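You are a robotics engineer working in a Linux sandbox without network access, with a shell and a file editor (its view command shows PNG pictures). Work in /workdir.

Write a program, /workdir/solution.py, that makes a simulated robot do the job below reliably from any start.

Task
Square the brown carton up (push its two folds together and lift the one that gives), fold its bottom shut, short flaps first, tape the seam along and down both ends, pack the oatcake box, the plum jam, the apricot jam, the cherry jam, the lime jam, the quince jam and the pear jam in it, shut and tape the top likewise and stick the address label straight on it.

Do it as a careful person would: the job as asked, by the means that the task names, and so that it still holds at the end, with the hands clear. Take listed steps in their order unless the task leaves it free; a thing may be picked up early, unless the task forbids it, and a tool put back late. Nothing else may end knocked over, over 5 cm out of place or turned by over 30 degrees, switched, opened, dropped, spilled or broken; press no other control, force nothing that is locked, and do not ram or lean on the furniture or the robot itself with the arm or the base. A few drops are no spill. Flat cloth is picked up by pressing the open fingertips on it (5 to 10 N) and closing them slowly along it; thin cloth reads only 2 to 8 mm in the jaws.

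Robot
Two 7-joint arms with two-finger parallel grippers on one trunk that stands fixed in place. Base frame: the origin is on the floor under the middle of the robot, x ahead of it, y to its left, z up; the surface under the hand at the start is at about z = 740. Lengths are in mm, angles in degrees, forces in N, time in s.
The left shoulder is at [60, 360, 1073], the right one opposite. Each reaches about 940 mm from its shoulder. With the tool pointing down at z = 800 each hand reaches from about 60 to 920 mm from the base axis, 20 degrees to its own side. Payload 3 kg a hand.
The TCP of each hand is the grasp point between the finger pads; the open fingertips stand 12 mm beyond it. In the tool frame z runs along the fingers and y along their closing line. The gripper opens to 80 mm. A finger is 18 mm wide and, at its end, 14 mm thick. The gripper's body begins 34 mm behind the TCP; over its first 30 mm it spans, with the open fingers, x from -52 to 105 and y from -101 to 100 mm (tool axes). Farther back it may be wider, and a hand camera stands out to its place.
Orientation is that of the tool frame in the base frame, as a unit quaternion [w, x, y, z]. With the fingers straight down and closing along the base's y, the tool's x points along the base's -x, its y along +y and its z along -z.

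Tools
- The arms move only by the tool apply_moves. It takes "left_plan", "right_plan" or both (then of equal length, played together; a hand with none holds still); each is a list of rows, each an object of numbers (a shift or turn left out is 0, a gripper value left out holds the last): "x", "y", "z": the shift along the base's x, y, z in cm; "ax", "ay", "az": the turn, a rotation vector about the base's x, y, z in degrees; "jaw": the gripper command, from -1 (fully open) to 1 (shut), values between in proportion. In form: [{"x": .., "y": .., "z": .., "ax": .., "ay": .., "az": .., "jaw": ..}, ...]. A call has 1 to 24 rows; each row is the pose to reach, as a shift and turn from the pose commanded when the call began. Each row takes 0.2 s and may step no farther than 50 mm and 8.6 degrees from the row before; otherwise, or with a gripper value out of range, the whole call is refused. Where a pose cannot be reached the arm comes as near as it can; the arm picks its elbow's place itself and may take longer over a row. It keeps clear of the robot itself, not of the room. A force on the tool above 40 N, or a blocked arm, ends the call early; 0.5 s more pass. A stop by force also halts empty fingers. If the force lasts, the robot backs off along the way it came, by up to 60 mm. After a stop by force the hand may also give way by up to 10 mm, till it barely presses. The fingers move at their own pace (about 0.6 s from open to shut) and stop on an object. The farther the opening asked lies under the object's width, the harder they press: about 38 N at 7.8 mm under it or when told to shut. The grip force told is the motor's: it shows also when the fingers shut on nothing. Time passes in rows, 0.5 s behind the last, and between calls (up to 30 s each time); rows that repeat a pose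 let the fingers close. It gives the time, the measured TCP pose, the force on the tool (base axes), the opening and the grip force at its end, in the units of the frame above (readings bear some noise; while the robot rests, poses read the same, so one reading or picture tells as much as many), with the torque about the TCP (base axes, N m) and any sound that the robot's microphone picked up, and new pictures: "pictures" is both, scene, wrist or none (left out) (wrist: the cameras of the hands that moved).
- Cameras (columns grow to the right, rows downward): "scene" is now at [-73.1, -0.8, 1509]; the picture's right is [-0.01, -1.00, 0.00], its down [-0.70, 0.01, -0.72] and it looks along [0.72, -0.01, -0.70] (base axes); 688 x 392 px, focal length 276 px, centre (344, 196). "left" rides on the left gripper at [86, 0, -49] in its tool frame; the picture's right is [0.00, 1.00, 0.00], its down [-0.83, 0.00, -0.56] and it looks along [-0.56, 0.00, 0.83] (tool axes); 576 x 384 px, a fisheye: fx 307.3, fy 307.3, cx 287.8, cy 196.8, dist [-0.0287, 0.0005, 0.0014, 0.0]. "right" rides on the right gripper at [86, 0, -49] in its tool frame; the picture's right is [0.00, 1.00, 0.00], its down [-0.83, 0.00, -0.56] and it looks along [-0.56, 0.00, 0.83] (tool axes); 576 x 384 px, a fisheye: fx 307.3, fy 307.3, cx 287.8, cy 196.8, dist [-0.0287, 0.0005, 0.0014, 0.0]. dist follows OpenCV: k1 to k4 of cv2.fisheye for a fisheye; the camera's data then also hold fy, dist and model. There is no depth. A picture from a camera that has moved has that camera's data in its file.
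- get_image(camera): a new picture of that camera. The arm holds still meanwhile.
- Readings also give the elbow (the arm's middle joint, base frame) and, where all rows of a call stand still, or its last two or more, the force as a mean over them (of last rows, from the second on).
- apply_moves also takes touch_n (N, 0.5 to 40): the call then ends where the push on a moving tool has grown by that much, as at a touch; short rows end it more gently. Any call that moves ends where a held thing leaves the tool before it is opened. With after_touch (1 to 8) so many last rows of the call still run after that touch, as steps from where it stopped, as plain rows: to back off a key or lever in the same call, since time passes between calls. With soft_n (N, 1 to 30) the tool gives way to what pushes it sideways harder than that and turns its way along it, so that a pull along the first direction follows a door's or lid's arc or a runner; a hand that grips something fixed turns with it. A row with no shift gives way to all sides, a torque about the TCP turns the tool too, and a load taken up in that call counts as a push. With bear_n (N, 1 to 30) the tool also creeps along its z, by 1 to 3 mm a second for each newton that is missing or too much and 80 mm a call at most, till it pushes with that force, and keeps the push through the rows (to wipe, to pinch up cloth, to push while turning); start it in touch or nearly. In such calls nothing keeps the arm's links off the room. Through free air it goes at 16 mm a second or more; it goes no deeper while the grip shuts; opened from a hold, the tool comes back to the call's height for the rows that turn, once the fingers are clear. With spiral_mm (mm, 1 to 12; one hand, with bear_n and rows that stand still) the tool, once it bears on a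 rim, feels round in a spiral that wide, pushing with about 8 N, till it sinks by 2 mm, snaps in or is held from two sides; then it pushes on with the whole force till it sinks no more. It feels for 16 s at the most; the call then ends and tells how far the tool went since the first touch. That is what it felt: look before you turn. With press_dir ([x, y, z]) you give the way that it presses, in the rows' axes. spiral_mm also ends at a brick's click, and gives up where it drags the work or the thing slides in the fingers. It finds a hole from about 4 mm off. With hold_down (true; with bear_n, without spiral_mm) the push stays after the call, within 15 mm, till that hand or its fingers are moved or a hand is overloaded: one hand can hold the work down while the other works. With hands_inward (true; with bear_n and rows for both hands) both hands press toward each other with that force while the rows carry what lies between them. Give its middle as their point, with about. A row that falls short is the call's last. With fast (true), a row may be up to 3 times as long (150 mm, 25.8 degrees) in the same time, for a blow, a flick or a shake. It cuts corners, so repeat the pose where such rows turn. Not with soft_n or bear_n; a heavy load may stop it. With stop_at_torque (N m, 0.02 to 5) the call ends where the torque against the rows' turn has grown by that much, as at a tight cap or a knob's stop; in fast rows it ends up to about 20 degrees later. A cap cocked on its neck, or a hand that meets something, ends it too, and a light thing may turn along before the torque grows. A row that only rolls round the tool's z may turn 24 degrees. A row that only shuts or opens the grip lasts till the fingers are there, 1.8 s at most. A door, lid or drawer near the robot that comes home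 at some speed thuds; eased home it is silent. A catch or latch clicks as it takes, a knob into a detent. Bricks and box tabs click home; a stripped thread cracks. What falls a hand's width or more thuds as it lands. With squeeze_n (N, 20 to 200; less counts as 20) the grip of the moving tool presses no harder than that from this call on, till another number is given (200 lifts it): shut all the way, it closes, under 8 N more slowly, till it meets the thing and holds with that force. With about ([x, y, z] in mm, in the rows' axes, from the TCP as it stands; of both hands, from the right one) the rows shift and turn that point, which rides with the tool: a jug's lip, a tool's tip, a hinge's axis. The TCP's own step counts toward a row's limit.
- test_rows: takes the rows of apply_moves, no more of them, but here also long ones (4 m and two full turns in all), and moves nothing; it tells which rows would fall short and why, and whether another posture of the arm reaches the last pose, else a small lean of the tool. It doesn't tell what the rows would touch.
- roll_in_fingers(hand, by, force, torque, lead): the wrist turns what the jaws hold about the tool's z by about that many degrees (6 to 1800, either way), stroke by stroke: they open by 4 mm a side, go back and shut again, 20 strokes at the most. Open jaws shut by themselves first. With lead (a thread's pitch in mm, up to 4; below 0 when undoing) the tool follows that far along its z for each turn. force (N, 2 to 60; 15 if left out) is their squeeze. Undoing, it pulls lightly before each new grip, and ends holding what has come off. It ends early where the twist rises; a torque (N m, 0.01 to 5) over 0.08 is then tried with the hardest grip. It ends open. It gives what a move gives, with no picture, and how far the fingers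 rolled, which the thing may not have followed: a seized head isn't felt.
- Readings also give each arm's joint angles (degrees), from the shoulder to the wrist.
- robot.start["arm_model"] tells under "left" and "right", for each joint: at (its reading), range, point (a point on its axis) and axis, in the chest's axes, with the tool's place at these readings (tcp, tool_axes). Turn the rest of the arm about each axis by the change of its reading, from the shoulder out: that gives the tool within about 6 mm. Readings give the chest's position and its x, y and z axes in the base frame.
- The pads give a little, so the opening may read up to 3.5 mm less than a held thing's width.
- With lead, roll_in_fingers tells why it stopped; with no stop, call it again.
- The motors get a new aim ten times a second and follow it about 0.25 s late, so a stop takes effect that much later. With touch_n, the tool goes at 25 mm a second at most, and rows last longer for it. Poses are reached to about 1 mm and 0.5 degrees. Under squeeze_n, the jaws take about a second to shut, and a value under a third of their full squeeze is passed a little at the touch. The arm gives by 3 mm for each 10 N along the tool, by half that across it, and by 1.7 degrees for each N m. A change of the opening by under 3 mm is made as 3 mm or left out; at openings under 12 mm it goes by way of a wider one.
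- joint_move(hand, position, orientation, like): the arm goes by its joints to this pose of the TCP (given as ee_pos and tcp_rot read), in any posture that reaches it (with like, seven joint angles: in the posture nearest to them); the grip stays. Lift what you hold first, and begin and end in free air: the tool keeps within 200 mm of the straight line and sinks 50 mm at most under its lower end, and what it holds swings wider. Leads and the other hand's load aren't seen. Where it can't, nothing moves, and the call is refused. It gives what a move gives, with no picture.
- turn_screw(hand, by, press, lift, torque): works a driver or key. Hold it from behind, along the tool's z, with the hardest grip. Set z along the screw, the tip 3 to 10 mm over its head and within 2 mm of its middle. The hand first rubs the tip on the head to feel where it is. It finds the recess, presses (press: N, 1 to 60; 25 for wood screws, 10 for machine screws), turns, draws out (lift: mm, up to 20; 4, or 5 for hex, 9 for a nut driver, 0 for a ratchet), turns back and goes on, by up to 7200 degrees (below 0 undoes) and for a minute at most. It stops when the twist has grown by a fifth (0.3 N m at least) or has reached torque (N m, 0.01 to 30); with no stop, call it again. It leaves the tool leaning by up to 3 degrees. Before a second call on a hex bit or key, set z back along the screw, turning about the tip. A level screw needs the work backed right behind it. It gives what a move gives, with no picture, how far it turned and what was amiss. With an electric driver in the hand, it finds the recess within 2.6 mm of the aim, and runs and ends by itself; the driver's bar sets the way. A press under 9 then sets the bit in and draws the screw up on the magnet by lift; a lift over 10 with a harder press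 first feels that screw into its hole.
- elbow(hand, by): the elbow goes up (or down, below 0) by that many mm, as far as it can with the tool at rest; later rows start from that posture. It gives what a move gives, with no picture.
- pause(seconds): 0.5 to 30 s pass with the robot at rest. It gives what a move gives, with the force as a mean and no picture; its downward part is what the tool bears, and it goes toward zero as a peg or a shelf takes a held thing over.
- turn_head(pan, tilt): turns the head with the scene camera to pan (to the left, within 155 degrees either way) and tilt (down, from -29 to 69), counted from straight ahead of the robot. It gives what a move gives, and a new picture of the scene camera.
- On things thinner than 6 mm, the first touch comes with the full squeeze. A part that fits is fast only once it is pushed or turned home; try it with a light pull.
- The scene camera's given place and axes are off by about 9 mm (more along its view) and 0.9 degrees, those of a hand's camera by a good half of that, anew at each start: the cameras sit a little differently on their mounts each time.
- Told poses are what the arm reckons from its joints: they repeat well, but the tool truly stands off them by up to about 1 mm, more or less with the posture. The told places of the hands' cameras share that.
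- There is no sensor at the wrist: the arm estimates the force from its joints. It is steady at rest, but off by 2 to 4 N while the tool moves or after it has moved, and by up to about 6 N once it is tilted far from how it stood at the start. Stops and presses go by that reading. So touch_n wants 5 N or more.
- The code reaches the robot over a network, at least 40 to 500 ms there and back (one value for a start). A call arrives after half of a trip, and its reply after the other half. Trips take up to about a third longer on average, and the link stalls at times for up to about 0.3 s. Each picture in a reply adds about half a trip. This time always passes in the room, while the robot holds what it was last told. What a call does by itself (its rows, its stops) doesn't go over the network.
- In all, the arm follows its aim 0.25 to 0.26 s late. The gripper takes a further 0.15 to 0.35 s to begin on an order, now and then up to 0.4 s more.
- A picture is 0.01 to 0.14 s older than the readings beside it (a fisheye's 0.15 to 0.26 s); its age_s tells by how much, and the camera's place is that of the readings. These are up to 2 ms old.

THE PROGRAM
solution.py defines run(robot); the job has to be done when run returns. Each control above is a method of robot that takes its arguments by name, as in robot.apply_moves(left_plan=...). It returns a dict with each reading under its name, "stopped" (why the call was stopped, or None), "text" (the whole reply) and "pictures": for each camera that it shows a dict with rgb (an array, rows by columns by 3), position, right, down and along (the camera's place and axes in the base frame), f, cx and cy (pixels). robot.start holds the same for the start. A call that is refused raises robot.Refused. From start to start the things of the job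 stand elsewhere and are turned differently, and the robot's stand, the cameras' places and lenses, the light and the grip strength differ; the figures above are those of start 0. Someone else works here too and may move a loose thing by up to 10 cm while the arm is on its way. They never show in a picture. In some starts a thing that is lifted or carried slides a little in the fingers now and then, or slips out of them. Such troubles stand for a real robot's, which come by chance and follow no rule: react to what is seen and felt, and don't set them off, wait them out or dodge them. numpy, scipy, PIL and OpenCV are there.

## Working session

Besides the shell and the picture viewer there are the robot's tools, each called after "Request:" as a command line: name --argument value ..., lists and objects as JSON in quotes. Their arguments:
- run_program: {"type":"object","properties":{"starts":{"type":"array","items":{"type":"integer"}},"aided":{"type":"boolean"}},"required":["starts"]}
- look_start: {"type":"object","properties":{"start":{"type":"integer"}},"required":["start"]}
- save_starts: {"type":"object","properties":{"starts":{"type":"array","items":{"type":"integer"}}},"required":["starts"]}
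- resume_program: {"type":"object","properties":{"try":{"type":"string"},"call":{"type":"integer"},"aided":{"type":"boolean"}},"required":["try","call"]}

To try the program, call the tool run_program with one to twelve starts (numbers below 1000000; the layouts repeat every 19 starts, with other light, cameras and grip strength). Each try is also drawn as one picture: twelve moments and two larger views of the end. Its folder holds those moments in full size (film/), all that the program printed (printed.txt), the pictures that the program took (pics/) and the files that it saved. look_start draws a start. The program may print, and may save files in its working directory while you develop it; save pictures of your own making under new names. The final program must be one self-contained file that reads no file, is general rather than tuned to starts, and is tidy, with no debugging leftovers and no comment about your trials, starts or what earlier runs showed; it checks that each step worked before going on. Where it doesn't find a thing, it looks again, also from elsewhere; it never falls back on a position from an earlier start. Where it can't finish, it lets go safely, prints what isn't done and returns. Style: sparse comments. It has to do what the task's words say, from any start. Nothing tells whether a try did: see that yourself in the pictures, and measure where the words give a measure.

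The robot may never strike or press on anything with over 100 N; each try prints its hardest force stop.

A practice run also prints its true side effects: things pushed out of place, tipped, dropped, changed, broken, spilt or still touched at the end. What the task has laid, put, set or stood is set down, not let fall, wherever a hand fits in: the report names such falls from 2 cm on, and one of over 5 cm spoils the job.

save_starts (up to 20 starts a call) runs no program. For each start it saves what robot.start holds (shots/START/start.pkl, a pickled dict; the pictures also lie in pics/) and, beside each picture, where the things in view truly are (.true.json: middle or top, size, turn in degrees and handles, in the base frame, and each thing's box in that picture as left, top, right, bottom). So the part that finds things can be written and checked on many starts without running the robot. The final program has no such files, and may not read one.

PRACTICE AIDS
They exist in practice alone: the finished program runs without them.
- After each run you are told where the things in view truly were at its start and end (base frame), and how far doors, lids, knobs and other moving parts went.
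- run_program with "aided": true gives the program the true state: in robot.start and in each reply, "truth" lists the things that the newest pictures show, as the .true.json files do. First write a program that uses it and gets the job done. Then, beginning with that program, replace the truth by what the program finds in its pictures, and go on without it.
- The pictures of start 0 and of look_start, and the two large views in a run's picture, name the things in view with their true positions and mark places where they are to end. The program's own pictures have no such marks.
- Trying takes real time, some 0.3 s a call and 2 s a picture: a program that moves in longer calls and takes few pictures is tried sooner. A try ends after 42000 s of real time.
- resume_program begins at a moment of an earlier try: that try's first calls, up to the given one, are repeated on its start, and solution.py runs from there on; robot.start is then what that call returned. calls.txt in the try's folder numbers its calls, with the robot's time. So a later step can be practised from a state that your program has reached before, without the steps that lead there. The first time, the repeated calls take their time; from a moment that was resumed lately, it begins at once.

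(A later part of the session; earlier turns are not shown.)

Request:
run_program --starts '[74,75,76,77,78,79,80,82,83,84,87,91]' --aided true

```text
start 74: the program ran to its end; ended at 1136 s after 462 calls; force stops 1, the hardest at 41 N; side effects: parcel label is still touched; parcel label does not stay where it was left; picture: runs/110_start74/film.png
truly, at the start (base frame, mm): brown carton middle [673.0, 122.0, 742.0], turned -85.0 degrees; oatcake box middle [713.0, 482.0, 770.0], turned 71.0 degrees; brown carton inside top [629.0, 118.0, 828.0], turned -85.0 degrees; plum jam middle [614.0, 305.0, 772.0], turned -117.0 degrees; apricot jam middle [632.0, 418.0, 772.0], turned -79.0 degrees; cherry jam middle [704.0, 311.0, 772.0], turned 168.0 degrees; lime jam middle [598.0, -223.0, 772.0], turned 133.0 degrees; quince jam middle [613.0, -435.0, 772.0], turned -84.0 degrees; pear jam middle [715.0, -196.0, 772.0], turned -101.0 degrees; address label middle [908.0, 235.0, 815.0], turned -86.0 degrees; brown carton back bottom flap middle [595.0, -55.0, 752.0], turned to 0.0 degrees (shut 90.0, open 0.0); brown carton back wall middle [688.0, -47.0, 752.0], turned to 178.0 degrees (shut 90.0, open 0.0); brown carton back top flap middle [782.0, -39.0, 752.0], turned to 0.0 degrees (shut 90.0, open 0.0); brown carton left bottom flap middle [581.0, 149.0, 749.0], turned to 0.0 degrees (shut 90.0, open 0.0); brown carton front bottom flap middle [580.0, 114.0, 742.0], turned to 0.0 degrees (shut 90.0, open 0.0); brown carton left wall middle [670.0, 157.0, 749.0], turned to 2.0 degrees (shut 90.0, open 0.0)
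truly, at the end (base frame, mm): brown carton middle [710.0, -45.0, 792.0], turned -100.0 degrees; address label middle [908.0, 235.0, 841.0], turned -86.0 degrees; label feeder middle [933.0, 236.0, 777.0], turned -86.0 degrees; brown carton right top flap middle [611.0, -107.0, 839.0], turned to 89.7 degrees (shut 90.0, open 0.0); brown carton right wall middle [603.0, -150.0, 792.0], turned to 89.9 degrees (shut 90.0, open 0.0); brown carton back top flap middle [582.0, -22.0, 843.0], turned to 90.0 degrees (shut 90.0, open 0.0); brown carton front top flap middle [668.0, -38.0, 843.0], turned to 90.0 degrees (shut 90.0, open 0.0); gherkin jar middle [1180.0, 395.0, 805.0], turned -85.0 degrees; brown carton back wall middle [539.0, -15.0, 792.0], turned to 90.1 degrees (shut 90.0, open 0.0); blue tape gun middle [832.0, -364.0, 769.0], turned 27.0 degrees; carton leaflet middle [1141.0, -53.0, 873.0], turned -89.0 degrees; beetroot jar middle [1180.0, 515.0, 805.0], turned -85.0 degrees
truly, parts that move: brown carton back bottom flap turns from 90 (shut) to 0 (open) degrees: 0 at the start, -0.8 to 90.1 on the way, 90 at the end; brown carton back wall turns from 90 (shut) to 0 (open) degrees: 178 at the start, 45 to 178 on the way, 90.1 at the end; brown carton back top flap turns from 90 (shut) to 0 (open) degrees: 0 at the start, -39.2 to 90 on the way, 90 at the end; brown carton left bottom flap turns from 90 (shut) to 0 (open) degrees: 0 at the start, 0 to 101.4 on the way, 89.7 at the end; brown carton front bottom flap turns from 90 (shut) to 0 (open) degrees: 0 at the start, -0.6 to 90.2 on the way, 90 at the end; brown carton left wall turns from 90 (shut) to 0 (open) degrees: 2 at the start, 2 to 135 on the way, 89.9 at the end; brown carton left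 top flap turns from 90 (shut) to 0 (open) degrees: 0 at the start, -111.7 to 101.7 on the way, 89.7 at the end; brown carton front top flap turns from 90 (shut) to 0 (open) degrees: 0 at the start, -42.1 to 90 on the way, 90 at the end
FAIL 11 sticking the label on 460 stick_label:1875>peel_label:1849>grip:271>play:237>send:251>check_stop:263 Stopped('stopped in row 1 (left hand): the force on the tool passed its limit at 41 N (the readings are from after the stop)')

start 75: the program ran to its end; ended at 197 s after 93 calls; force stops 0; side effects: parcel right is still touched; picture: runs/110_start75/film.png
truly, at the start (base frame, mm): oatcake box middle [593.0, 426.0, 770.0], turned 117.0 degrees; brown carton inside top [665.0, 70.0, 828.0], turned -82.0 degrees; plum jam middle [741.0, 314.0, 772.0], turned 152.0 degrees; apricot jam middle [816.0, 455.0, 772.0], turned 134.0 degrees; cherry jam middle [610.0, 269.0, 772.0], turned -159.0 degrees; lime jam middle [604.0, -282.0, 772.0], turned -90.0 degrees; quince jam middle [587.0, -358.0, 772.0], turned -133.0 degrees; pear jam middle [683.0, -286.0, 772.0], turned -107.0 degrees; address label middle [849.0, 312.0, 815.0], turned -93.0 degrees; brown carton back bottom flap middle [640.0, -105.0, 752.0], turned to 0.0 degrees (shut 90.0, open 0.0); brown carton back wall middle [733.0, -92.0, 752.0], turned to 178.0 degrees (shut 90.0, open 0.0); brown carton back top flap middle [826.0, -79.0, 752.0], turned to 0.0 degrees (shut 90.0, open 0.0); brown carton front bottom flap middle [617.0, 63.0, 742.0], turned to 0.0 degrees (shut 90.0, open 0.0); brown carton left bottom flap middle [616.0, 99.0, 749.0], turned to 0.0 degrees (shut 90.0, open 0.0); brown carton left wall middle [705.0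, 111.0, 749.0], turned to 2.0 degrees (shut 90.0, open 0.0); blue tape gun middle [813.0, -424.0, 769.0], turned 9.0 degrees
truly, at the end (base frame, mm): brown carton middle [730.0, -77.0, 742.0], turned -82.0 degrees; oatcake box middle [593.0, 426.0, 770.0], turned 117.0 degrees; plum jam middle [730.0, 467.0, 772.0], turned 151.0 degrees; apricot jam middle [816.0, 455.0, 772.0], turned 134.0 degrees; cherry jam middle [610.0, 269.0, 772.0], turned -159.0 degrees; lime jam middle [570.0, -507.0, 772.0], turned -91.0 degrees; quince jam middle [587.0, -358.0, 772.0], turned -133.0 degrees; pear jam middle [582.0, -434.0, 772.0], turned -107.0 degrees; address label middle [849.0, 312.0, 815.0], turned -93.0 degrees; brown carton right wall middle [744.0, -180.0, 827.0], turned to 101.8 degrees (shut 90.0, open 0.0); brown carton right bottom flap middle [655.0, -193.0, 827.0], turned to -0.0 degrees (shut 90.0, open 0.0); brown carton left wall middle [711.0, 61.0, 827.0], turned to 101.8 degrees (shut 90.0, open 0.0); brown carton right top flap middle [833.0, -168.0, 827.0], turned to -0.0 degrees (shut 90.0, open 0.0); brown carton back wall middle [725.0, -42.0, 912.0], turned to 78.2 degrees (shut 90.0, open 0.0); brown carton left bottom flap middle [622.0, 49.0, 827.0], turned to -0.0 degrees (shut 90.0, open 0.0); brown carton left top flap middle [800.0, 73.0, 827.0], turned to -0.0 degrees (shut 90.0, open 0.0)
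truly, parts that move: brown carton back bottom flap turns from 90 (shut) to 0 (open) degrees: 0 at the start, 0 to 0 on the way, 0 at the end; brown carton back wall turns from 90 (shut) to 0 (open) degrees: 178 at the start, 75.4 to 178 on the way, 78.2 at the end; brown carton back top flap turns from 90 (shut) to 0 (open) degrees: 0 at the start, 0 to 0 on the way, 0 at the end; brown carton front bottom flap turns from 90 (shut) to 0 (open) degrees: 0 at the start, 0 to 0 on the way, 0 at the end; brown carton left bottom flap turns from 90 (shut) to 0 (open) degrees: 0 at the start, 0 to 0 on the way, -0 at the end; brown carton left wall turns from 90 (shut) to 0 (open) degrees: 2 at the start, 2 to 104.6 on the way, 101.8 at the end; brown carton left top flap turns from 90 (shut) to 0 (open) degrees: 0 at the start, 0 to 0 on the way, -0 at the end; brown carton front top flap turns from 90 (shut) to 0 (open) degrees: 0 at the start, 0 to 0 on the way, 0 at the end
FAIL 2 squaring the carton 86 square:1652>open_out:1675>play:237>send:253 Trouble('a pose is out of reach')

start 76: the program ran to its end; ended at 1254 s after 529 calls; force stops 0; side effects: none; picture: runs/110_start76/film.png
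truly, at the start (base frame, mm): oatcake box middle [719.0, 250.0, 770.0], turned 57.0 degrees; brown carton inside top [675.0, 70.0, 828.0], turned -90.0 degrees; plum jam middle [765.0, 368.0, 772.0], turned 77.0 degrees; apricot jam middle [563.0, 234.0, 772.0], turned 22.0 degrees; cherry jam middle [625.0, 432.0, 772.0], turned -41.0 degrees; lime jam middle [599.0, -341.0, 772.0], turned 100.0 degrees; quince jam middle [593.0, -466.0, 772.0], turned -20.0 degrees; pear jam middle [690.0, -287.0, 772.0], turned -75.0 degrees; address label middle [845.0, 295.0, 815.0], turned -90.0 degrees; brown carton back bottom flap middle [626.0, -100.0, 752.0], turned to 0.0 degrees (shut 90.0, open 0.0); brown carton back wall middle [720.0, -100.0, 752.0], turned to 178.0 degrees (shut 90.0, open 0.0); brown carton left bottom flap middle [630.0, 105.0, 749.0], turned to 0.0 degrees (shut 90.0, open 0.0); brown carton front bottom flap middle [626.0, 70.0, 742.0], turned to 0.0 degrees (shut 90.0, open 0.0); brown carton left wall middle [720.0, 105.0, 749.0], turned to 2.0 degrees (shut 90.0, open 0.0); brown carton back top flap middle [814.0, -100.0, 752.0], turned to 0.0 degrees (shut 90.0, open 0.0)
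truly, at the end (base frame, mm): brown carton middle [703.0, -41.0, 792.0], turned -100.0 degrees; address label middle [663.0, -33.0, 845.0], turned 171.0 degrees; brown carton right top flap middle [604.0, -104.0, 839.0], turned to 89.9 degrees (shut 90.0, open 0.0); brown carton right wall middle [596.0, -146.0, 792.0], turned to 89.9 degrees (shut 90.0, open 0.0); brown carton left top flap middle [631.0, 51.0, 839.0], turned to 89.9 degrees (shut 90.0, open 0.0); brown carton left wall middle [639.0, 94.0, 792.0], turned to 89.9 degrees (shut 90.0, open 0.0); brown carton front top flap middle [660.0, -34.0, 843.0], turned to 90.1 degrees (shut 90.0, open 0.0); brown carton back top flap middle [574.0, -19.0, 843.0], turned to 90.1 degrees (shut 90.0, open 0.0); brown carton back wall middle [532.0, -11.0, 792.0], turned to 90.1 degrees (shut 90.0, open 0.0); blue tape gun middle [832.0, -371.0, 769.0], turned 11.0 degrees; label feeder middle [871.0, 295.0, 777.0], turned -90.0 degrees
truly, parts that move: brown carton back bottom flap turns from 90 (shut) to 0 (open) degrees: 0 at the start, 0 to 90.1 on the way, 90 at the end; brown carton back wall turns from 90 (shut) to 0 (open) degrees: 178 at the start, 45.2 to 178 on the way, 90.1 at the end; brown carton left bottom flap turns from 90 (shut) to 0 (open) degrees: 0 at the start, 0 to 101.4 on the way, 89.7 at the end; brown carton front bottom flap turns from 90 (shut) to 0 (open) degrees: 0 at the start, 0 to 90.3 on the way, 90 at the end; brown carton left wall turns from 90 (shut) to 0 (open) degrees: 2 at the start, 2 to 134.8 on the way, 89.9 at the end; brown carton back top flap turns from 90 (shut) to 0 (open) degrees: 0 at the start, -39.6 to 90.3 on the way, 90.1 at the end; brown carton right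 bottom flap turns from 90 (shut) to 0 (open) degrees: -0 at the start, -0 to 100.5 on the way, 89.7 at the end; brown carton right wall turns from 90 (shut) to 0 (open) degrees: 2 at the start, 2 to 134.8 on the way, 89.9 at the end
done 529 1301

start 77: the program ran to its end; ended at 1164 s after 506 calls; force stops 0; side effects: none; picture: runs/110_start77/film.png
truly, at the start (base frame, mm): brown carton middle [706.0, 50.0, 742.0], turned -90.0 degrees; oatcake box middle [757.0, 382.0, 770.0], turned -108.0 degrees; brown carton inside top [661.0, 50.0, 828.0], turned -90.0 degrees; plum jam middle [760.0, 281.0, 772.0], turned -65.0 degrees; apricot jam middle [591.0, 350.0, 772.0], turned -82.0 degrees; cherry jam middle [689.0, 275.0, 772.0], turned 2.0 degrees; lime jam middle [620.0, -370.0, 772.0], turned -77.0 degrees; quince jam middle [569.0, -447.0, 772.0], turned 28.0 degrees; pear jam middle [690.0, -287.0, 772.0], turned -75.0 degrees; address label middle [845.0, 295.0, 815.0], turned -90.0 degrees; brown carton back bottom flap middle [611.0, -119.0, 752.0], turned to 0.0 degrees (shut 90.0, open 0.0); brown carton back wall middle [705.0, -120.0, 752.0], turned to 178.0 degrees (shut 90.0, open 0.0); brown carton back top flap middle [799.0, -120.0, 752.0], turned to 0.0 degrees (shut 90.0, open 0.0); brown carton left bottom flap middle [616.0, 86.0, 749.0], turned to 0.0 degrees (shut 90.0, open 0.0); blue tape gun middle [834.0, -371.0, 769.0], turned 10.0 degrees; brown carton front bottom flap middle [612.0, 50.0, 742.0], turned to 0.0 degrees (shut 90.0, open 0.0)
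truly, at the end (base frame, mm): brown carton middle [703.0, -41.0, 792.0], turned -100.0 degrees; address label middle [663.0, -42.0, 845.0], turned 170.0 degrees; brown carton right top flap middle [604.0, -104.0, 839.0], turned to 89.7 degrees (shut 90.0, open 0.0); brown carton right wall middle [597.0, -146.0, 792.0], turned to 89.9 degrees (shut 90.0, open 0.0); brown carton left top flap middle [632.0, 51.0, 839.0], turned to 89.7 degrees (shut 90.0, open 0.0); brown carton left wall middle [639.0, 94.0, 792.0], turned to 89.9 degrees (shut 90.0, open 0.0); brown carton back top flap middle [575.0, -19.0, 843.0], turned to 90.0 degrees (shut 90.0, open 0.0); brown carton front top flap middle [661.0, -34.0, 843.0], turned to 90.0 degrees (shut 90.0, open 0.0); brown carton back wall middle [532.0, -11.0, 792.0], turned to 90.1 degrees (shut 90.0, open 0.0); blue tape gun middle [838.0, -370.0, 769.0], turned 10.0 degrees; label feeder middle [870.0, 295.0, 777.0], turned -90.0 degrees
truly, parts that move: brown carton back bottom flap turns from 90 (shut) to 0 (open) degrees: 0 at the start, 0 to 90.1 on the way, 90 at the end; brown carton back wall turns from 90 (shut) to 0 (open) degrees: 178 at the start, 45.2 to 178 on the way, 90.1 at the end; brown carton back top flap turns from 90 (shut) to 0 (open) degrees: 0 at the start, -39.6 to 90.1 on the way, 90 at the end; brown carton left bottom flap turns from 90 (shut) to 0 (open) degrees: 0 at the start, 0 to 101.4 on the way, 89.7 at the end; brown carton front bottom flap turns from 90 (shut) to 0 (open) degrees: 0 at the start, 0 to 90.1 on the way, 90 at the end; brown carton left wall turns from 90 (shut) to 0 (open) degrees: 2 at the start, 2 to 134.8 on the way, 89.9 at the end; brown carton left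 top flap turns from 90 (shut) to 0 (open) degrees: 0 at the start, -111.3 to 101.4 on the way, 89.7 at the end; brown carton right bottom flap turns from 90 (shut) to 0 (open) degrees: -0 at the start, -0 to 101 on the way, 89.7 at the end
done 506 1232

start 78: the program ran to its end; ended at 1164 s after 524 calls; force stops 0; side effects: none; picture: runs/110_start78/film.png
truly, at the start (base frame, mm): oatcake box middle [702.0, 441.0, 770.0], turned 43.0 degrees; brown carton inside top [675.0, 70.0, 828.0], turned -90.0 degrees; plum jam middle [598.0, 283.0, 772.0], turned 46.0 degrees; apricot jam middle [742.0, 327.0, 772.0], turned -59.0 degrees; cherry jam middle [753.0, 247.0, 772.0], turned 27.0 degrees; lime jam middle [595.0, -256.0, 772.0], turned 14.0 degrees; quince jam middle [587.0, -429.0, 772.0], turned 86.0 degrees; pear jam middle [690.0, -287.0, 772.0], turned -75.0 degrees; address label middle [845.0, 295.0, 815.0], turned -90.0 degrees; brown carton back bottom flap middle [626.0, -100.0, 752.0], turned to 0.0 degrees (shut 90.0, open 0.0); brown carton back wall middle [720.0, -100.0, 752.0], turned to 178.0 degrees (shut 90.0, open 0.0); brown carton back top flap middle [814.0, -100.0, 752.0], turned to 0.0 degrees (shut 90.0, open 0.0); brown carton left bottom flap middle [630.0, 105.0, 749.0], turned to 0.0 degrees (shut 90.0, open 0.0); blue tape gun middle [834.0, -371.0, 769.0], turned 10.0 degrees; brown carton front bottom flap middle [626.0, 70.0, 742.0], turned to 0.0 degrees (shut 90.0, open 0.0); brown carton left wall middle [720.0, 105.0, 749.0], turned to 2.0 degrees (shut 90.0, open 0.0)
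truly, at the end (base frame, mm): brown carton middle [707.0, -44.0, 792.0], turned -100.0 degrees; address label middle [667.0, -38.0, 845.0], turned 170.0 degrees; brown carton right top flap middle [607.0, -107.0, 839.0], turned to 89.9 degrees (shut 90.0, open 0.0); brown carton right wall middle [599.0, -149.0, 792.0], turned to 89.8 degrees (shut 90.0, open 0.0); brown carton left top flap middle [635.0, 48.0, 839.0], turned to 89.9 degrees (shut 90.0, open 0.0); brown carton left wall middle [643.0, 91.0, 792.0], turned to 89.8 degrees (shut 90.0, open 0.0); brown carton front top flap middle [664.0, -37.0, 843.0], turned to 90.2 degrees (shut 90.0, open 0.0); brown carton back top flap middle [578.0, -22.0, 843.0], turned to 90.2 degrees (shut 90.0, open 0.0); blue tape gun middle [831.0, -370.0, 769.0], turned 10.0 degrees; brown carton back wall middle [536.0, -14.0, 792.0], turned to 90.2 degrees (shut 90.0, open 0.0); label feeder middle [871.0, 295.0, 777.0], turned -90.0 degrees
truly, parts that move: brown carton back bottom flap turns from 90 (shut) to 0 (open) degrees: 0 at the start, -1.3 to 90.3 on the way, 90 at the end; brown carton back wall turns from 90 (shut) to 0 (open) degrees: 178 at the start, 45 to 178 on the way, 90.2 at the end; brown carton back top flap turns from 90 (shut) to 0 (open) degrees: 0 at the start, -39.1 to 90.3 on the way, 90.2 at the end; brown carton left bottom flap turns from 90 (shut) to 0 (open) degrees: 0 at the start, 0 to 101.3 on the way, 89.7 at the end; brown carton front bottom flap turns from 90 (shut) to 0 (open) degrees: 0 at the start, -1 to 90.3 on the way, 90 at the end; brown carton left wall turns from 90 (shut) to 0 (open) degrees: 2 at the start, 2 to 135 on the way, 89.8 at the end; brown carton left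 top flap turns from 90 (shut) to 0 (open) degrees: 0 at the start, -111.4 to 101.4 on the way, 89.9 at the end; brown carton right bottom flap turns from 90 (shut) to 0 (open) degrees: -0 at the start, -0 to 100.7 on the way, 89.8 at the end
done 524 1246

start 79: the program ran to its end; ended at 1200 s after 521 calls; force stops 0; side effects: none; picture: runs/110_start79/film.png
truly, at the start (base frame, mm): brown carton middle [689.0, 77.0, 742.0], turned -90.0 degrees; oatcake box middle [792.0, 325.0, 770.0], turned 31.0 degrees; brown carton inside top [644.0, 77.0, 828.0], turned -90.0 degrees; plum jam middle [791.0, 431.0, 772.0], turned -152.0 degrees; apricot jam middle [599.0, 344.0, 772.0], turned -104.0 degrees; cherry jam middle [680.0, 261.0, 772.0], turned 135.0 degrees; lime jam middle [598.0, -289.0, 772.0], turned -91.0 degrees; quince jam middle [630.0, -397.0, 772.0], turned -7.0 degrees; pear jam middle [684.0, -254.0, 772.0], turned -79.0 degrees; address label middle [940.0, 268.0, 815.0], turned -81.0 degrees; brown carton back bottom flap middle [595.0, -93.0, 752.0], turned to 0.0 degrees (shut 90.0, open 0.0); brown carton left bottom flap middle [599.0, 112.0, 749.0], turned to 0.0 degrees (shut 90.0, open 0.0); brown carton back wall middle [689.0, -93.0, 752.0], turned to 178.0 degrees (shut 90.0, open 0.0); brown carton left wall middle [688.0, 112.0, 749.0], turned to 2.0 degrees (shut 90.0, open 0.0); brown carton front bottom flap middle [595.0, 77.0, 742.0], turned to 0.0 degrees (shut 90.0, open 0.0); brown carton back top flap middle [783.0, -93.0, 752.0], turned to 0.0 degrees (shut 90.0, open 0.0)
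truly, at the end (base frame, mm): brown carton middle [709.0, -45.0, 792.0], turned -100.0 degrees; address label middle [669.0, -41.0, 845.0], turned 172.0 degrees; brown carton right top flap middle [610.0, -107.0, 839.0], turned to 89.7 degrees (shut 90.0, open 0.0); brown carton right wall middle [602.0, -150.0, 792.0], turned to 89.9 degrees (shut 90.0, open 0.0); brown carton left top flap middle [637.0, 47.0, 839.0], turned to 89.7 degrees (shut 90.0, open 0.0); brown carton left wall middle [645.0, 90.0, 792.0], turned to 89.9 degrees (shut 90.0, open 0.0); brown carton back top flap middle [581.0, -22.0, 843.0], turned to 90.0 degrees (shut 90.0, open 0.0); brown carton front top flap middle [666.0, -38.0, 843.0], turned to 90.0 degrees (shut 90.0, open 0.0); brown carton back wall middle [538.0, -15.0, 792.0], turned to 90.1 degrees (shut 90.0, open 0.0); blue tape gun middle [858.0, -356.0, 769.0], turned 0.0 degrees
truly, parts that move: brown carton back bottom flap turns from 90 (shut) to 0 (open) degrees: 0 at the start, 0 to 90.1 on the way, 90 at the end; brown carton left bottom flap turns from 90 (shut) to 0 (open) degrees: 0 at the start, 0 to 101.3 on the way, 89.7 at the end; brown carton back wall turns from 90 (shut) to 0 (open) degrees: 178 at the start, 45 to 178 on the way, 90.1 at the end; brown carton left wall turns from 90 (shut) to 0 (open) degrees: 2 at the start, 2 to 135 on the way, 89.9 at the end; brown carton front bottom flap turns from 90 (shut) to 0 (open) degrees: 0 at the start, 0 to 90.1 on the way, 90 at the end; brown carton back top flap turns from 90 (shut) to 0 (open) degrees: 0 at the start, -40 to 90.1 on the way, 90 at the end; brown carton left top flap turns from 90 (shut) to 0 (open) degrees: 0 at the start, -111.8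 to 101 on the way, 89.7 at the end; brown carton right bottom flap turns from 90 (shut) to 0 (open) degrees: -0 at the start, -0 to 100.9 on the way, 89.7 at the end
done 521 1270

start 80: the program ran to its end; ended at 1170 s after 525 calls; force stops 0; side effects: none; picture: runs/110_start80/film.png
truly, at the start (base frame, mm): brown carton middle [720.0, 120.0, 742.0], turned -90.0 degrees; oatcake box middle [757.0, 282.0, 770.0], turned -168.0 degrees; brown carton inside top [675.0, 120.0, 828.0], turned -90.0 degrees; plum jam middle [640.0, 406.0, 772.0], turned 178.0 degrees; apricot jam middle [551.0, 382.0, 772.0], turned 174.0 degrees; cherry jam middle [608.0, 544.0, 772.0], turned 68.0 degrees; lime jam middle [584.0, -193.0, 772.0], turned 36.0 degrees; quince jam middle [609.0, -327.0, 772.0], turned -90.0 degrees; pear jam middle [786.0, -193.0, 772.0], turned -55.0 degrees; address label middle [825.0, 400.0, 815.0], turned -84.0 degrees; brown carton back bottom flap middle [626.0, -50.0, 752.0], turned to 0.0 degrees (shut 90.0, open 0.0); brown carton back wall middle [720.0, -50.0, 752.0], turned to 178.0 degrees (shut 90.0, open 0.0); brown carton front bottom flap middle [626.0, 120.0, 742.0], turned to 0.0 degrees (shut 90.0, open 0.0); brown carton left bottom flap middle [630.0, 155.0, 749.0], turned to 0.0 degrees (shut 90.0, open 0.0); brown carton back top flap middle [814.0, -50.0, 752.0], turned to 0.0 degrees (shut 90.0, open 0.0); label feeder middle [851.0, 402.0, 777.0], turned -84.0 degrees
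truly, at the end (base frame, mm): brown carton middle [704.0, -43.0, 792.0], turned -100.0 degrees; address label middle [662.0, -39.0, 845.0], turned 171.0 degrees; brown carton right top flap middle [605.0, -105.0, 839.0], turned to 89.9 degrees (shut 90.0, open 0.0); brown carton right wall middle [597.0, -147.0, 792.0], turned to 89.9 degrees (shut 90.0, open 0.0); brown carton back top flap middle [576.0, -20.0, 843.0], turned to 90.2 degrees (shut 90.0, open 0.0); brown carton front top flap middle [662.0, -35.0, 843.0], turned to 90.2 degrees (shut 90.0, open 0.0); brown carton left wall middle [640.0, 93.0, 792.0], turned to 89.9 degrees (shut 90.0, open 0.0); brown carton left top flap middle [632.0, 50.0, 839.0], turned to 89.9 degrees (shut 90.0, open 0.0); brown carton back wall middle [533.0, -12.0, 792.0], turned to 90.1 degrees (shut 90.0, open 0.0); label feeder middle [851.0, 402.0, 777.0], turned -84.0 degrees; blue tape gun middle [851.0, -352.0, 769.0], turned 15.0 degrees
truly, parts that move: brown carton back bottom flap turns from 90 (shut) to 0 (open) degrees: 0 at the start, 0 to 90.2 on the way, 90 at the end; brown carton back wall turns from 90 (shut) to 0 (open) degrees: 178 at the start, 45.1 to 178 on the way, 90.1 at the end; brown carton front bottom flap turns from 90 (shut) to 0 (open) degrees: 0 at the start, 0 to 90.3 on the way, 90 at the end; brown carton left bottom flap turns from 90 (shut) to 0 (open) degrees: 0 at the start, 0 to 101.1 on the way, 89.7 at the end; brown carton back top flap turns from 90 (shut) to 0 (open) degrees: 0 at the start, -39.5 to 90.3 on the way, 90.2 at the end; brown carton left wall turns from 90 (shut) to 0 (open) degrees: 2 at the start, 2 to 134.9 on the way, 89.9 at the end; brown carton left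 top flap turns from 90 (shut) to 0 (open) degrees: 0 at the start, -111.7 to 101.3 on the way, 89.9 at the end; brown carton front top flap turns from 90 (shut) to 0 (open) degrees: 0 at the start, -41.1 to 90.3 on the way, 90.2 at the end
done 525 1227

start 82: the program ran to its end; ended at 1316 s after 511 calls; force stops 0; side effects: none; picture: runs/110_start82/film.png
truly, at the start (base frame, mm): oatcake box middle [779.0, 420.0, 770.0], turned -142.0 degrees; brown carton inside top [675.0, 70.0, 828.0], turned -90.0 degrees; plum jam middle [603.0, 416.0, 772.0], turned 20.0 degrees; apricot jam middle [761.0, 245.0, 772.0], turned -80.0 degrees; cherry jam middle [673.0, 249.0, 772.0], turned -169.0 degrees; lime jam middle [611.0, -329.0, 772.0], turned 79.0 degrees; quince jam middle [556.0, -448.0, 772.0], turned 168.0 degrees; pear jam middle [690.0, -287.0, 772.0], turned -75.0 degrees; address label middle [845.0, 295.0, 815.0], turned -90.0 degrees; brown carton back bottom flap middle [626.0, -100.0, 752.0], turned to 0.0 degrees (shut 90.0, open 0.0); brown carton back wall middle [720.0, -100.0, 752.0], turned to 178.0 degrees (shut 90.0, open 0.0); brown carton left bottom flap middle [630.0, 105.0, 749.0], turned to 0.0 degrees (shut 90.0, open 0.0); brown carton back top flap middle [814.0, -100.0, 752.0], turned to 0.0 degrees (shut 90.0, open 0.0); blue tape gun middle [834.0, -371.0, 769.0], turned 10.0 degrees; brown carton front bottom flap middle [626.0, 70.0, 742.0], turned to 0.0 degrees (shut 90.0, open 0.0); brown carton left wall middle [720.0, 105.0, 749.0], turned to 2.0 degrees (shut 90.0, open 0.0)
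truly, at the end (base frame, mm): brown carton middle [709.0, -43.0, 792.0], turned -100.0 degrees; address label middle [667.0, -43.0, 845.0], turned 170.0 degrees; brown carton right top flap middle [610.0, -106.0, 839.0], turned to 89.9 degrees (shut 90.0, open 0.0); brown carton right wall middle [602.0, -148.0, 792.0], turned to 89.9 degrees (shut 90.0, open 0.0); brown carton left top flap middle [637.0, 49.0, 839.0], turned to 89.9 degrees (shut 90.0, open 0.0); brown carton left wall middle [644.0, 92.0, 792.0], turned to 89.9 degrees (shut 90.0, open 0.0); brown carton back top flap middle [580.0, -21.0, 843.0], turned to 90.2 degrees (shut 90.0, open 0.0); brown carton front top flap middle [666.0, -36.0, 843.0], turned to 90.2 degrees (shut 90.0, open 0.0); brown carton back wall middle [538.0, -13.0, 792.0], turned to 90.1 degrees (shut 90.0, open 0.0); blue tape gun middle [839.0, -368.0, 769.0], turned 10.0 degrees; label feeder middle [871.0, 295.0, 777.0], turned -90.0 degrees
truly, parts that move: brown carton back bottom flap turns from 90 (shut) to 0 (open) degrees: 0 at the start, 0 to 90.3 on the way, 90 at the end; brown carton back wall turns from 90 (shut) to 0 (open) degrees: 178 at the start, 45.3 to 178 on the way, 90.1 at the end; brown carton left bottom flap turns from 90 (shut) to 0 (open) degrees: 0 at the start, 0 to 101.4 on the way, 89.7 at the end; brown carton back top flap turns from 90 (shut) to 0 (open) degrees: 0 at the start, -39.4 to 90.3 on the way, 90.2 at the end; brown carton front bottom flap turns from 90 (shut) to 0 (open) degrees: 0 at the start, 0 to 90.2 on the way, 90 at the end; brown carton left wall turns from 90 (shut) to 0 (open) degrees: 2 at the start, 2 to 134.7 on the way, 89.9 at the end; brown carton left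 top flap turns from 90 (shut) to 0 (open) degrees: 0 at the start, -111.8 to 101.3 on the way, 89.9 at the end; brown carton right bottom flap turns from 90 (shut) to 0 (open) degrees: -0 at the start, -0 to 100.6 on the way, 89.8 at the end
done 511 1322

start 83: the program ran to its end; ended at 1222 s after 512 calls; force stops 0; side effects: none; picture: runs/110_start83/film.png
truly, at the start (base frame, mm): brown carton middle [706.0, 61.0, 742.0], turned -92.0 degrees; oatcake box middle [751.0, 294.0, 770.0], turned 87.0 degrees; brown carton inside top [661.0, 62.0, 828.0], turned -92.0 degrees; plum jam middle [617.0, 341.0, 772.0], turned 11.0 degrees; apricot jam middle [612.0, 468.0, 772.0], turned 172.0 degrees; cherry jam middle [640.0, 241.0, 772.0], turned 33.0 degrees; lime jam middle [604.0, -287.0, 772.0], turned -53.0 degrees; quince jam middle [634.0, -403.0, 772.0], turned 3.0 degrees; pear jam middle [792.0, -257.0, 772.0], turned -75.0 degrees; address label middle [892.0, 294.0, 815.0], turned -61.0 degrees; brown carton back bottom flap middle [607.0, -106.0, 752.0], turned to 0.0 degrees (shut 90.0, open 0.0); brown carton back wall middle [701.0, -109.0, 752.0], turned to 178.0 degrees (shut 90.0, open 0.0); brown carton left bottom flap middle [617.0, 99.0, 749.0], turned to 0.0 degrees (shut 90.0, open 0.0); brown carton front bottom flap middle [612.0, 64.0, 742.0], turned to 0.0 degrees (shut 90.0, open 0.0); brown carton left wall middle [707.0, 96.0, 749.0], turned to 2.0 degrees (shut 90.0, open 0.0); brown carton back top flap middle [794.0, -112.0, 752.0], turned to 0.0 degrees (shut 90.0, open 0.0)
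truly, at the end (base frame, mm): brown carton middle [703.0, -42.0, 792.0], turned -100.0 degrees; address label middle [662.0, -38.0, 845.0], turned 170.0 degrees; brown carton right top flap middle [604.0, -104.0, 839.0], turned to 89.9 degrees (shut 90.0, open 0.0); brown carton right wall middle [596.0, -146.0, 792.0], turned to 89.9 degrees (shut 90.0, open 0.0); brown carton left top flap middle [632.0, 51.0, 839.0], turned to 89.9 degrees (shut 90.0, open 0.0); brown carton left wall middle [639.0, 94.0, 792.0], turned to 89.9 degrees (shut 90.0, open 0.0); brown carton back top flap middle [575.0, -18.0, 843.0], turned to 90.2 degrees (shut 90.0, open 0.0); brown carton front top flap middle [661.0, -34.0, 843.0], turned to 90.2 degrees (shut 90.0, open 0.0); brown carton back wall middle [532.0, -11.0, 792.0], turned to 90.1 degrees (shut 90.0, open 0.0); label feeder middle [914.0, 306.0, 777.0], turned -61.0 degrees; blue tape gun middle [885.0, -381.0, 769.0], turned -7.0 degrees
truly, parts that move: brown carton back bottom flap turns from 90 (shut) to 0 (open) degrees: 0 at the start, 0 to 90.3 on the way, 90 at the end; brown carton back wall turns from 90 (shut) to 0 (open) degrees: 178 at the start, 45.1 to 178 on the way, 90.1 at the end; brown carton left bottom flap turns from 90 (shut) to 0 (open) degrees: 0 at the start, 0 to 101.2 on the way, 89.7 at the end; brown carton front bottom flap turns from 90 (shut) to 0 (open) degrees: 0 at the start, 0 to 90.3 on the way, 90 at the end; brown carton left wall turns from 90 (shut) to 0 (open) degrees: 2 at the start, 2 to 134.9 on the way, 89.9 at the end; brown carton back top flap turns from 90 (shut) to 0 (open) degrees: 0 at the start, -39.8 to 90.3 on the way, 90.2 at the end; brown carton left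 top flap turns from 90 (shut) to 0 (open) degrees: 0 at the start, -110.9 to 101.3 on the way, 89.9 at the end; brown carton right bottom flap turns from 90 (shut) to 0 (open) degrees: -0 at the start, -0 to 100.5 on the way, 89.8 at the end
done 512 1287

start 84: the program ran to its end; ended at 1231 s after 571 calls; force stops 0; side effects: none; picture: runs/110_start84/film.png
truly, at the start (base frame, mm): oatcake box middle [715.0, 450.0, 770.0], turned -6.0 degrees; brown carton inside top [675.0, 170.0, 828.0], turned -90.0 degrees; plum jam middle [703.0, 516.0, 772.0], turned -88.0 degrees; apricot jam middle [584.0, 451.0, 772.0], turned 2.0 degrees; cherry jam middle [720.0, 356.0, 772.0], turned -169.0 degrees; lime jam middle [598.0, -366.0, 772.0], turned -56.0 degrees; quince jam middle [588.0, -277.0, 772.0], turned -42.0 degrees; pear jam middle [690.0, -187.0, 772.0], turned -75.0 degrees; address label middle [845.0, 395.0, 815.0], turned -90.0 degrees; brown carton back bottom flap middle [626.0, 0.0, 752.0], turned to 0.0 degrees (shut 90.0, open 0.0); brown carton right bottom flap middle [630.0, -35.0, 745.0], turned to -0.0 degrees (shut 90.0, open 0.0); brown carton left bottom flap middle [630.0, 205.0, 749.0], turned to 0.0 degrees (shut 90.0, open 0.0); brown carton front bottom flap middle [626.0, 170.0, 742.0], turned to 0.0 degrees (shut 90.0, open 0.0)
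truly, at the end (base frame, mm): brown carton middle [703.0, -44.0, 792.0], turned -101.0 degrees; address label middle [662.0, -30.0, 845.0], turned 170.0 degrees; brown carton right top flap middle [603.0, -105.0, 839.0], turned to 89.9 degrees (shut 90.0, open 0.0); brown carton right wall middle [595.0, -147.0, 792.0], turned to 89.9 degrees (shut 90.0, open 0.0); brown carton back top flap middle [575.0, -20.0, 843.0], turned to 90.2 degrees (shut 90.0, open 0.0); brown carton front top flap middle [661.0, -36.0, 843.0], turned to 90.2 degrees (shut 90.0, open 0.0); brown carton back wall middle [533.0, -12.0, 792.0], turned to 90.1 degrees (shut 90.0, open 0.0); brown carton left top flap middle [633.0, 50.0, 839.0], turned to 89.9 degrees (shut 90.0, open 0.0); brown carton left wall middle [640.0, 92.0, 792.0], turned to 89.9 degrees (shut 90.0, open 0.0); blue tape gun middle [835.0, -273.0, 769.0], turned 10.0 degrees; label feeder middle [871.0, 395.0, 777.0], turned -90.0 degrees
truly, parts that move: brown carton back bottom flap turns from 90 (shut) to 0 (open) degrees: 0 at the start, 0 to 90.2 on the way, 90 at the end; brown carton right bottom flap turns from 90 (shut) to 0 (open) degrees: -0 at the start, -0 to 100.3 on the way, 89.7 at the end; brown carton left bottom flap turns from 90 (shut) to 0 (open) degrees: 0 at the start, 0 to 101.7 on the way, 89.7 at the end; brown carton front bottom flap turns from 90 (shut) to 0 (open) degrees: 0 at the start, 0 to 90.3 on the way, 90 at the end; brown carton left wall turns from 90 (shut) to 0 (open) degrees: 2 at the start, 2 to 134.9 on the way, 89.9 at the end; brown carton back wall turns from 90 (shut) to 0 (open) degrees: 178 at the start, 45.1 to 178 on the way, 90.1 at the end; brown carton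 left top flap turns from 90 (shut) to 0 (open) degrees: 0 at the start, -112.1 to 101.5 on the way, 89.9 at the end; brown carton right wall turns from 90 (shut) to 0 (open) degrees: 2 at the start, 2 to 134.9 on the way, 89.9 at the end
done 566 1343

start 87: the program ran to its end; ended at 508 s after 239 calls; force stops 0; side effects: parcel jar is still touched; picture: runs/110_start87/film.png
truly, at the start (base frame, mm): oatcake box middle [666.0, 417.0, 770.0], turned -14.0 degrees; brown carton inside top [665.0, 195.0, 828.0], turned -93.0 degrees; plum jam middle [776.0, 540.0, 772.0], turned 118.0 degrees; apricot jam middle [664.0, 530.0, 772.0], turned -15.0 degrees; cherry jam middle [787.0, 362.0, 772.0], turned 86.0 degrees; lime jam middle [650.0, -210.0, 772.0], turned -99.0 degrees; quince jam middle [644.0, -322.0, 772.0], turned -120.0 degrees; pear jam middle [732.0, -204.0, 772.0], turned -72.0 degrees; address label middle [931.0, 382.0, 815.0], turned -84.0 degrees; brown carton back bottom flap middle [607.0, 28.0, 752.0], turned to 0.0 degrees (shut 90.0, open 0.0); brown carton back wall middle [700.0, 23.0, 752.0], turned to 178.0 degrees (shut 90.0, open 0.0); brown carton back top flap middle [794.0, 18.0, 752.0], turned to 0.0 degrees (shut 90.0, open 0.0); brown carton left bottom flap middle [622.0, 232.0, 749.0], turned to 0.0 degrees (shut 90.0, open 0.0); brown carton front bottom flap middle [616.0, 197.0, 742.0], turned to 0.0 degrees (shut 90.0, open 0.0); brown carton left wall middle [711.0, 227.0, 749.0], turned to 2.0 degrees (shut 90.0, open 0.0); brown carton front top flap middle [803.0, 187.0, 742.0], turned to 0.0 degrees (shut 90.0, open 0.0)
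truly, at the end (base frame, mm): brown carton middle [587.0, -33.0, 876.0], turned -98.0 degrees; oatcake box middle [723.0, 457.0, 770.0], turned 0.0 degrees; brown carton inside top [673.0, -45.0, 921.0], turned -98.0 degrees; plum jam middle [776.0, 540.0, 772.0], turned 118.0 degrees; apricot jam middle [664.0, 530.0, 772.0], turned -15.0 degrees; cherry jam middle [627.0, 421.0, 772.0], turned 85.0 degrees; lime jam middle [615.0, -399.0, 772.0], turned -69.0 degrees; quince jam middle [641.0, -304.0, 772.0], turned -180.0 degrees; pear jam middle [563.0, -304.0, 1050.0], turned -73.0 degrees; address label middle [931.0, 382.0, 815.0], turned -84.0 degrees; brown carton left bottom flap middle [684.0, 33.0, 926.0], turned to 86.6 degrees (shut 90.0, open 0.0); brown carton right bottom flap middle [662.0, -123.0, 926.0], turned to 86.6 degrees (shut 90.0, open 0.0); brown carton left wall middle [690.0, 76.0, 876.0], turned to 89.9 degrees (shut 90.0, open 0.0); brown carton right wall middle [657.0, -166.0, 876.0], turned to 89.9 degrees (shut 90.0, open 0.0); brown carton front bottom flap middle [616.0, -37.0, 959.0], turned to 42.2 degrees (shut 90.0, open 0.0); brown carton back bottom flap middle [730.0, -53.0, 959.0], turned to 42.1 degrees (shut 90.0, open 0.0)
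truly, parts that move: brown carton back bottom flap turns from 90 (shut) to 0 (open) degrees: 0 at the start, 0 to 87.5 on the way, 42.1 at the end; brown carton back wall turns from 90 (shut) to 0 (open) degrees: 178 at the start, 45.2 to 178 on the way, 90.1 at the end; brown carton back top flap turns from 90 (shut) to 0 (open) degrees: 0 at the start, 0 to 0.3 on the way, 0.3 at the end; brown carton left bottom flap turns from 90 (shut) to 0 (open) degrees: 0 at the start, 0 to 101.6 on the way, 86.6 at the end; brown carton front bottom flap turns from 90 (shut) to 0 (open) degrees: 0 at the start, 0 to 87.7 on the way, 42.2 at the end; brown carton left wall turns from 90 (shut) to 0 (open) degrees: 2 at the start, 2 to 134.8 on the way, 89.9 at the end; brown carton front top flap turns from 90 (shut) to 0 (open) degrees: 0 at the start, 0 to 0 on the way, 0 at the end; brown carton left top flap turns from 90 (shut) to 0 (open) degrees: 0 at the start, 0 to 0 on the way, -0 at the end
FAIL 5 taping the bottom 237 <lambda>:1899>tape:1736>run_tape:1764>handle:1463>get_ready:1753>take_gun:1580>make_room:1548><genexpr>:1548>stand_aside:1539>handle:1463>errand:1537>put_on_table:1433 Trouble('no place for the pear jam')

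start 91: the program ran to its end; ended at 538 s after 224 calls; force stops 1, the hardest at 45 N; side effects: parcel gun is still touched; picture: runs/110_start91/film.png
truly, at the start (base frame, mm): brown carton middle [695.0, 106.0, 742.0], turned -78.0 degrees; oatcake box middle [783.0, 423.0, 770.0], turned 158.0 degrees; brown carton inside top [652.0, 97.0, 828.0], turned -78.0 degrees; plum jam middle [661.0, 293.0, 772.0], turned 42.0 degrees; apricot jam middle [664.0, 400.0, 772.0], turned 167.0 degrees; cherry jam middle [781.0, 303.0, 772.0], turned -119.0 degrees; lime jam middle [650.0, -226.0, 772.0], turned 106.0 degrees; quince jam middle [674.0, -336.0, 772.0], turned 67.0 degrees; pear jam middle [736.0, -227.0, 772.0], turned -77.0 degrees; address label middle [941.0, 284.0, 815.0], turned -77.0 degrees; brown carton back bottom flap middle [638.0, -80.0, 752.0], turned to 0.0 degrees (shut 90.0, open 0.0); brown carton back wall middle [730.0, -60.0, 752.0], turned to 178.0 degrees (shut 90.0, open 0.0); brown carton back top flap middle [822.0, -41.0, 752.0], turned to 0.0 degrees (shut 90.0, open 0.0); brown carton left bottom flap middle [600.0, 122.0, 749.0], turned to 0.0 degrees (shut 90.0, open 0.0); brown carton left wall middle [688.0, 140.0, 749.0], turned to 2.0 degrees (shut 90.0, open 0.0); brown carton front bottom flap middle [603.0, 87.0, 742.0], turned to 0.0 degrees (shut 90.0, open 0.0)
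truly, at the end (base frame, mm): brown carton middle [637.0, 209.0, 876.0], turned -101.0 degrees; brown carton inside top [722.0, 193.0, 921.0], turned -101.0 degrees; plum jam middle [688.0, 516.0, 772.0], turned 42.0 degrees; apricot jam middle [664.0, 400.0, 772.0], turned 167.0 degrees; lime jam middle [639.0, -449.0, 772.0], turned 105.0 degrees; quince jam middle [795.0, -438.0, 772.0], turned 37.0 degrees; pear jam middle [723.0, -474.0, 772.0], turned 13.0 degrees; address label middle [941.0, 284.0, 815.0], turned -77.0 degrees; blue tape gun middle [724.0, 186.0, 1035.0], turned -99.0 degrees; brown carton left bottom flap middle [736.0, 269.0, 923.0], turned to 89.7 degrees (shut 90.0, open 0.0); brown carton front bottom flap middle [679.0, 201.0, 927.0], turned to 89.8 degrees (shut 90.0, open 0.0); brown carton back bottom flap middle [764.0, 182.0, 927.0], turned to 89.7 degrees (shut 90.0, open 0.0); brown carton left wall middle [745.0, 311.0, 876.0], turned to 89.1 degrees (shut 90.0, open 0.0); brown carton back wall middle [807.0, 173.0, 876.0], turned to 90.9 degrees (shut 90.0, open 0.0); brown carton right top flap middle [698.0, 72.0, 787.0], turned to 0.1 degrees (shut 90.0, open 0.0); brown carton back top flap middle [806.0, 173.0, 783.0], turned to 0.1 degrees (shut 90.0, open 0.0)
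truly, parts that move: brown carton back bottom flap turns from 90 (shut) to 0 (open) degrees: 0 at the start, 0 to 90 on the way, 89.7 at the end; brown carton back wall turns from 90 (shut) to 0 (open) degrees: 178 at the start, 45 to 178 on the way, 90.9 at the end; brown carton back top flap turns from 90 (shut) to 0 (open) degrees: 0 at the start, 0 to 0.1 on the way, 0.1 at the end; brown carton left bottom flap turns from 90 (shut) to 0 (open) degrees: 0 at the start, 0 to 101 on the way, 89.7 at the end; brown carton left wall turns from 90 (shut) to 0 (open) degrees: 2 at the start, 2 to 135 on the way, 89.1 at the end; brown carton front bottom flap turns from 90 (shut) to 0 (open) degrees: 0 at the start, 0 to 90 on the way, 89.8 at the end; brown carton left top flap turns from 90 (shut) to 0 (open) degrees: 0 at the start, 0 to 0 on the way, -0 at the end; brown carton front top flap turns from 90 (shut) to 0 (open) degrees: 0 at the start, 0 to 0 on the way, 0 at the end
FAIL 5 taping the bottom 222 <lambda>:1899>tape:1736>run_tape:1783>play:237>send:251>check_stop:263 Stopped('stopped in row 15 (right hand): the force on the tool passed its limit at 45 N (the readings are from after the stop)')
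```

```bash
cd /workdir; cp -r src src_110; echo == 74; python3 dev/lg.py 110_start74 450 462 | cut -c1-200;  echo == 75; python3 dev/lg.py 110_start75 'THINGS' | cut -c1-400; python3 dev/lg.py 110_start75 70 90 | cut -c1-260
```

```text
== 74
450 apply let_go:1419>shift:267>play:237 l[658 413 1165]F[1 0 0]w80 r[801 -395 861]F[1 -1 1]w36 
451 apply inspect:1328>travel:792>play:237 l[667 218 1030]F[1 1 0]w80 r[579 -275 1030]F[0 -2 0]w80 
452 pause inspect:1329>look:1236>rest:257 l[668 218 1030]F[1 1 0]w80 r[579 -274 1030]F[0 -2 0]w80 
453 get_i tape:1737>inspect:1329>look:1237  
454 get_i tape:1737>inspect:1329>look:1237  
454 CARTON top 2 guess (623.3, -28.2, -10.3) [90, 90, 90, 90] got (623.3, -28.2, -11.1) [92, 88, 88, 88] 0.85 true (624.5, -30.0, -10.2) [90, 90, 90, 90] [89.9]
454 STEP 11 sticking the label on wall 1142
455 apply peel_label:1842>travel:792>play:237 l[812 231 905]F[1 -2 0]w36 r[579 -275 1030]F[0 -2 0]w80 
456 apply stick_label:1875>peel_label:1843>play:237 l[822 231 845]F[0 -1 0]w25 r[579 -275 1030]F[0 -3 0]w80 
457 pause peel_label:1844>look:1236>rest:257 l[822 231 845]F[0 -1 0]w25 r[579 -275 1030]F[0 -3 0]w80 
458 get_i stick_label:1875>peel_label:1844>look:1237  
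458 refind label True  moved 2.7 err [1.8 0.4 0.2]
459 apply stick_label:1875>peel_label:1848>play:237 l[870 233 835]F[0 -2 -1]w25 r[579 -275 1030]F[0 -2 0]w80 
460 apply peel_label:1849>grip:271>play:237 l[871 233 839]F[4 -2 3]w0 r[579 -274 1030]F[0 -2 0]w80 row 1 (left hand): passed its limit at 41 N 
460 FAIL stick_label:1875>peel_label:1849>grip:271>play:237>send:251>check_stop:263 Stopped('stopped in row 1 (left hand): the force on the tool passed its limit at 41 N (the readings are from after t
461 get_i   
462 get_i   
== 75
20 THINGS [('oatca', 593, 426, -63), ('label', 850, 310, -3), ('tape ', 773, -448, 8), ('flat ', 720, -12, 8), ('lime ', 604, -284, 0), ('cherr', 609, 269, 0), ('quinc', 588, -359, 0), ('apric', 817, 454, 0), ('plum ', 741, 314, 0), ('pear ', 683, -287, 0)] table 524 -14 -0.3 601.2763006366704
70 apply travel:783>change_posture:809>play:237 l[566 296 1050]F[1 -1 0]w63 r[563 -324 1051]F[-2 0 -2]w64 
71 apply look_over:1475>travel:792>play:237 l[566 296 1050]F[1 -1 0]w80 r[563 -324 1051]F[-1 0 -3]w80 
72 pause look_over:1476>look:1236>rest:257 l[566 296 1050]F[1 -1 0]w80 r[563 -324 1051]F[-1 0 -3]w80 
73 get_i make_room:1551>look_over:1476>look:1237  
74 get_i make_room:1551>look_over:1476>look:1237  
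74 REFIND apricot jam False  moved 0.0 err [-1.5  0.2  0. ]
74 STEP 2 squaring the carton wall 147
75 apply begin:1628>travel:792>play:237 l[690 213 866]F[0 1 1]w48 r[751 -238 865]F[-2 -1 0]w48 
76 apply square:1652>open_out:1664>play:237 l[690 213 806]F[1 0 1]w48 r[751 -238 806]F[-2 -1 1]w48 
77 pause open_out:1665>look:1236>rest:257 l[690 213 806]F[0 0 1]w48 r[751 -238 806]F[-2 -1 0]w48 
78 get_i square:1652>open_out:1665>look:1237  
79 get_i square:1652>open_out:1665>look:1237  
80 apply square:1652>open_out:1669>play:237 l[693 198 756]F[-5 22 6]w48 r[750 -223 756]F[1 -25 0]w48 
81 apply square:1652>open_out:1670>play:237 l[694 188 754]F[-2 12 0]w48 r[749 -217 834]F[0 -10 1]w48 
82 apply square:1652>open_out:1670>play:237 l[702 120 755]F[0 4 0]w48 r[747 -208 909]F[-4 -6 4]w48 
83 apply square:1652>open_out:1670>play:237 l[709 74 755]F[0 6 1]w48 r[741 -171 921]F[-2 -2 6]w48 
84 apply press:289>shift:267>play:237 l[709 74 755]F[0 6 1]w48 r[742 -171 920]F[-1 -2 7]w48 
85 apply square:1652>open_out:1674>play:237 l[697 160 905]F[1 0 -1]w48 r[741 -172 917]F[-1 0 1]w48 
86 apply square:1652>open_out:1675>play:237 l[697 160 905]F[0 0 -1]w48 r[741 -172 917]F[-2 0 2]w48 right hand out of reach, approached as far as the arm can: row 1 (row 1: joint 1 at its end (1 is at the shoulder); short by 4.0 mm and 0.0 degrees)
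86 FAIL square:1652>open_out:1675>play:237>send:253 Trouble('a pose is out of reach')
87 get_i   
88 get_i   
```

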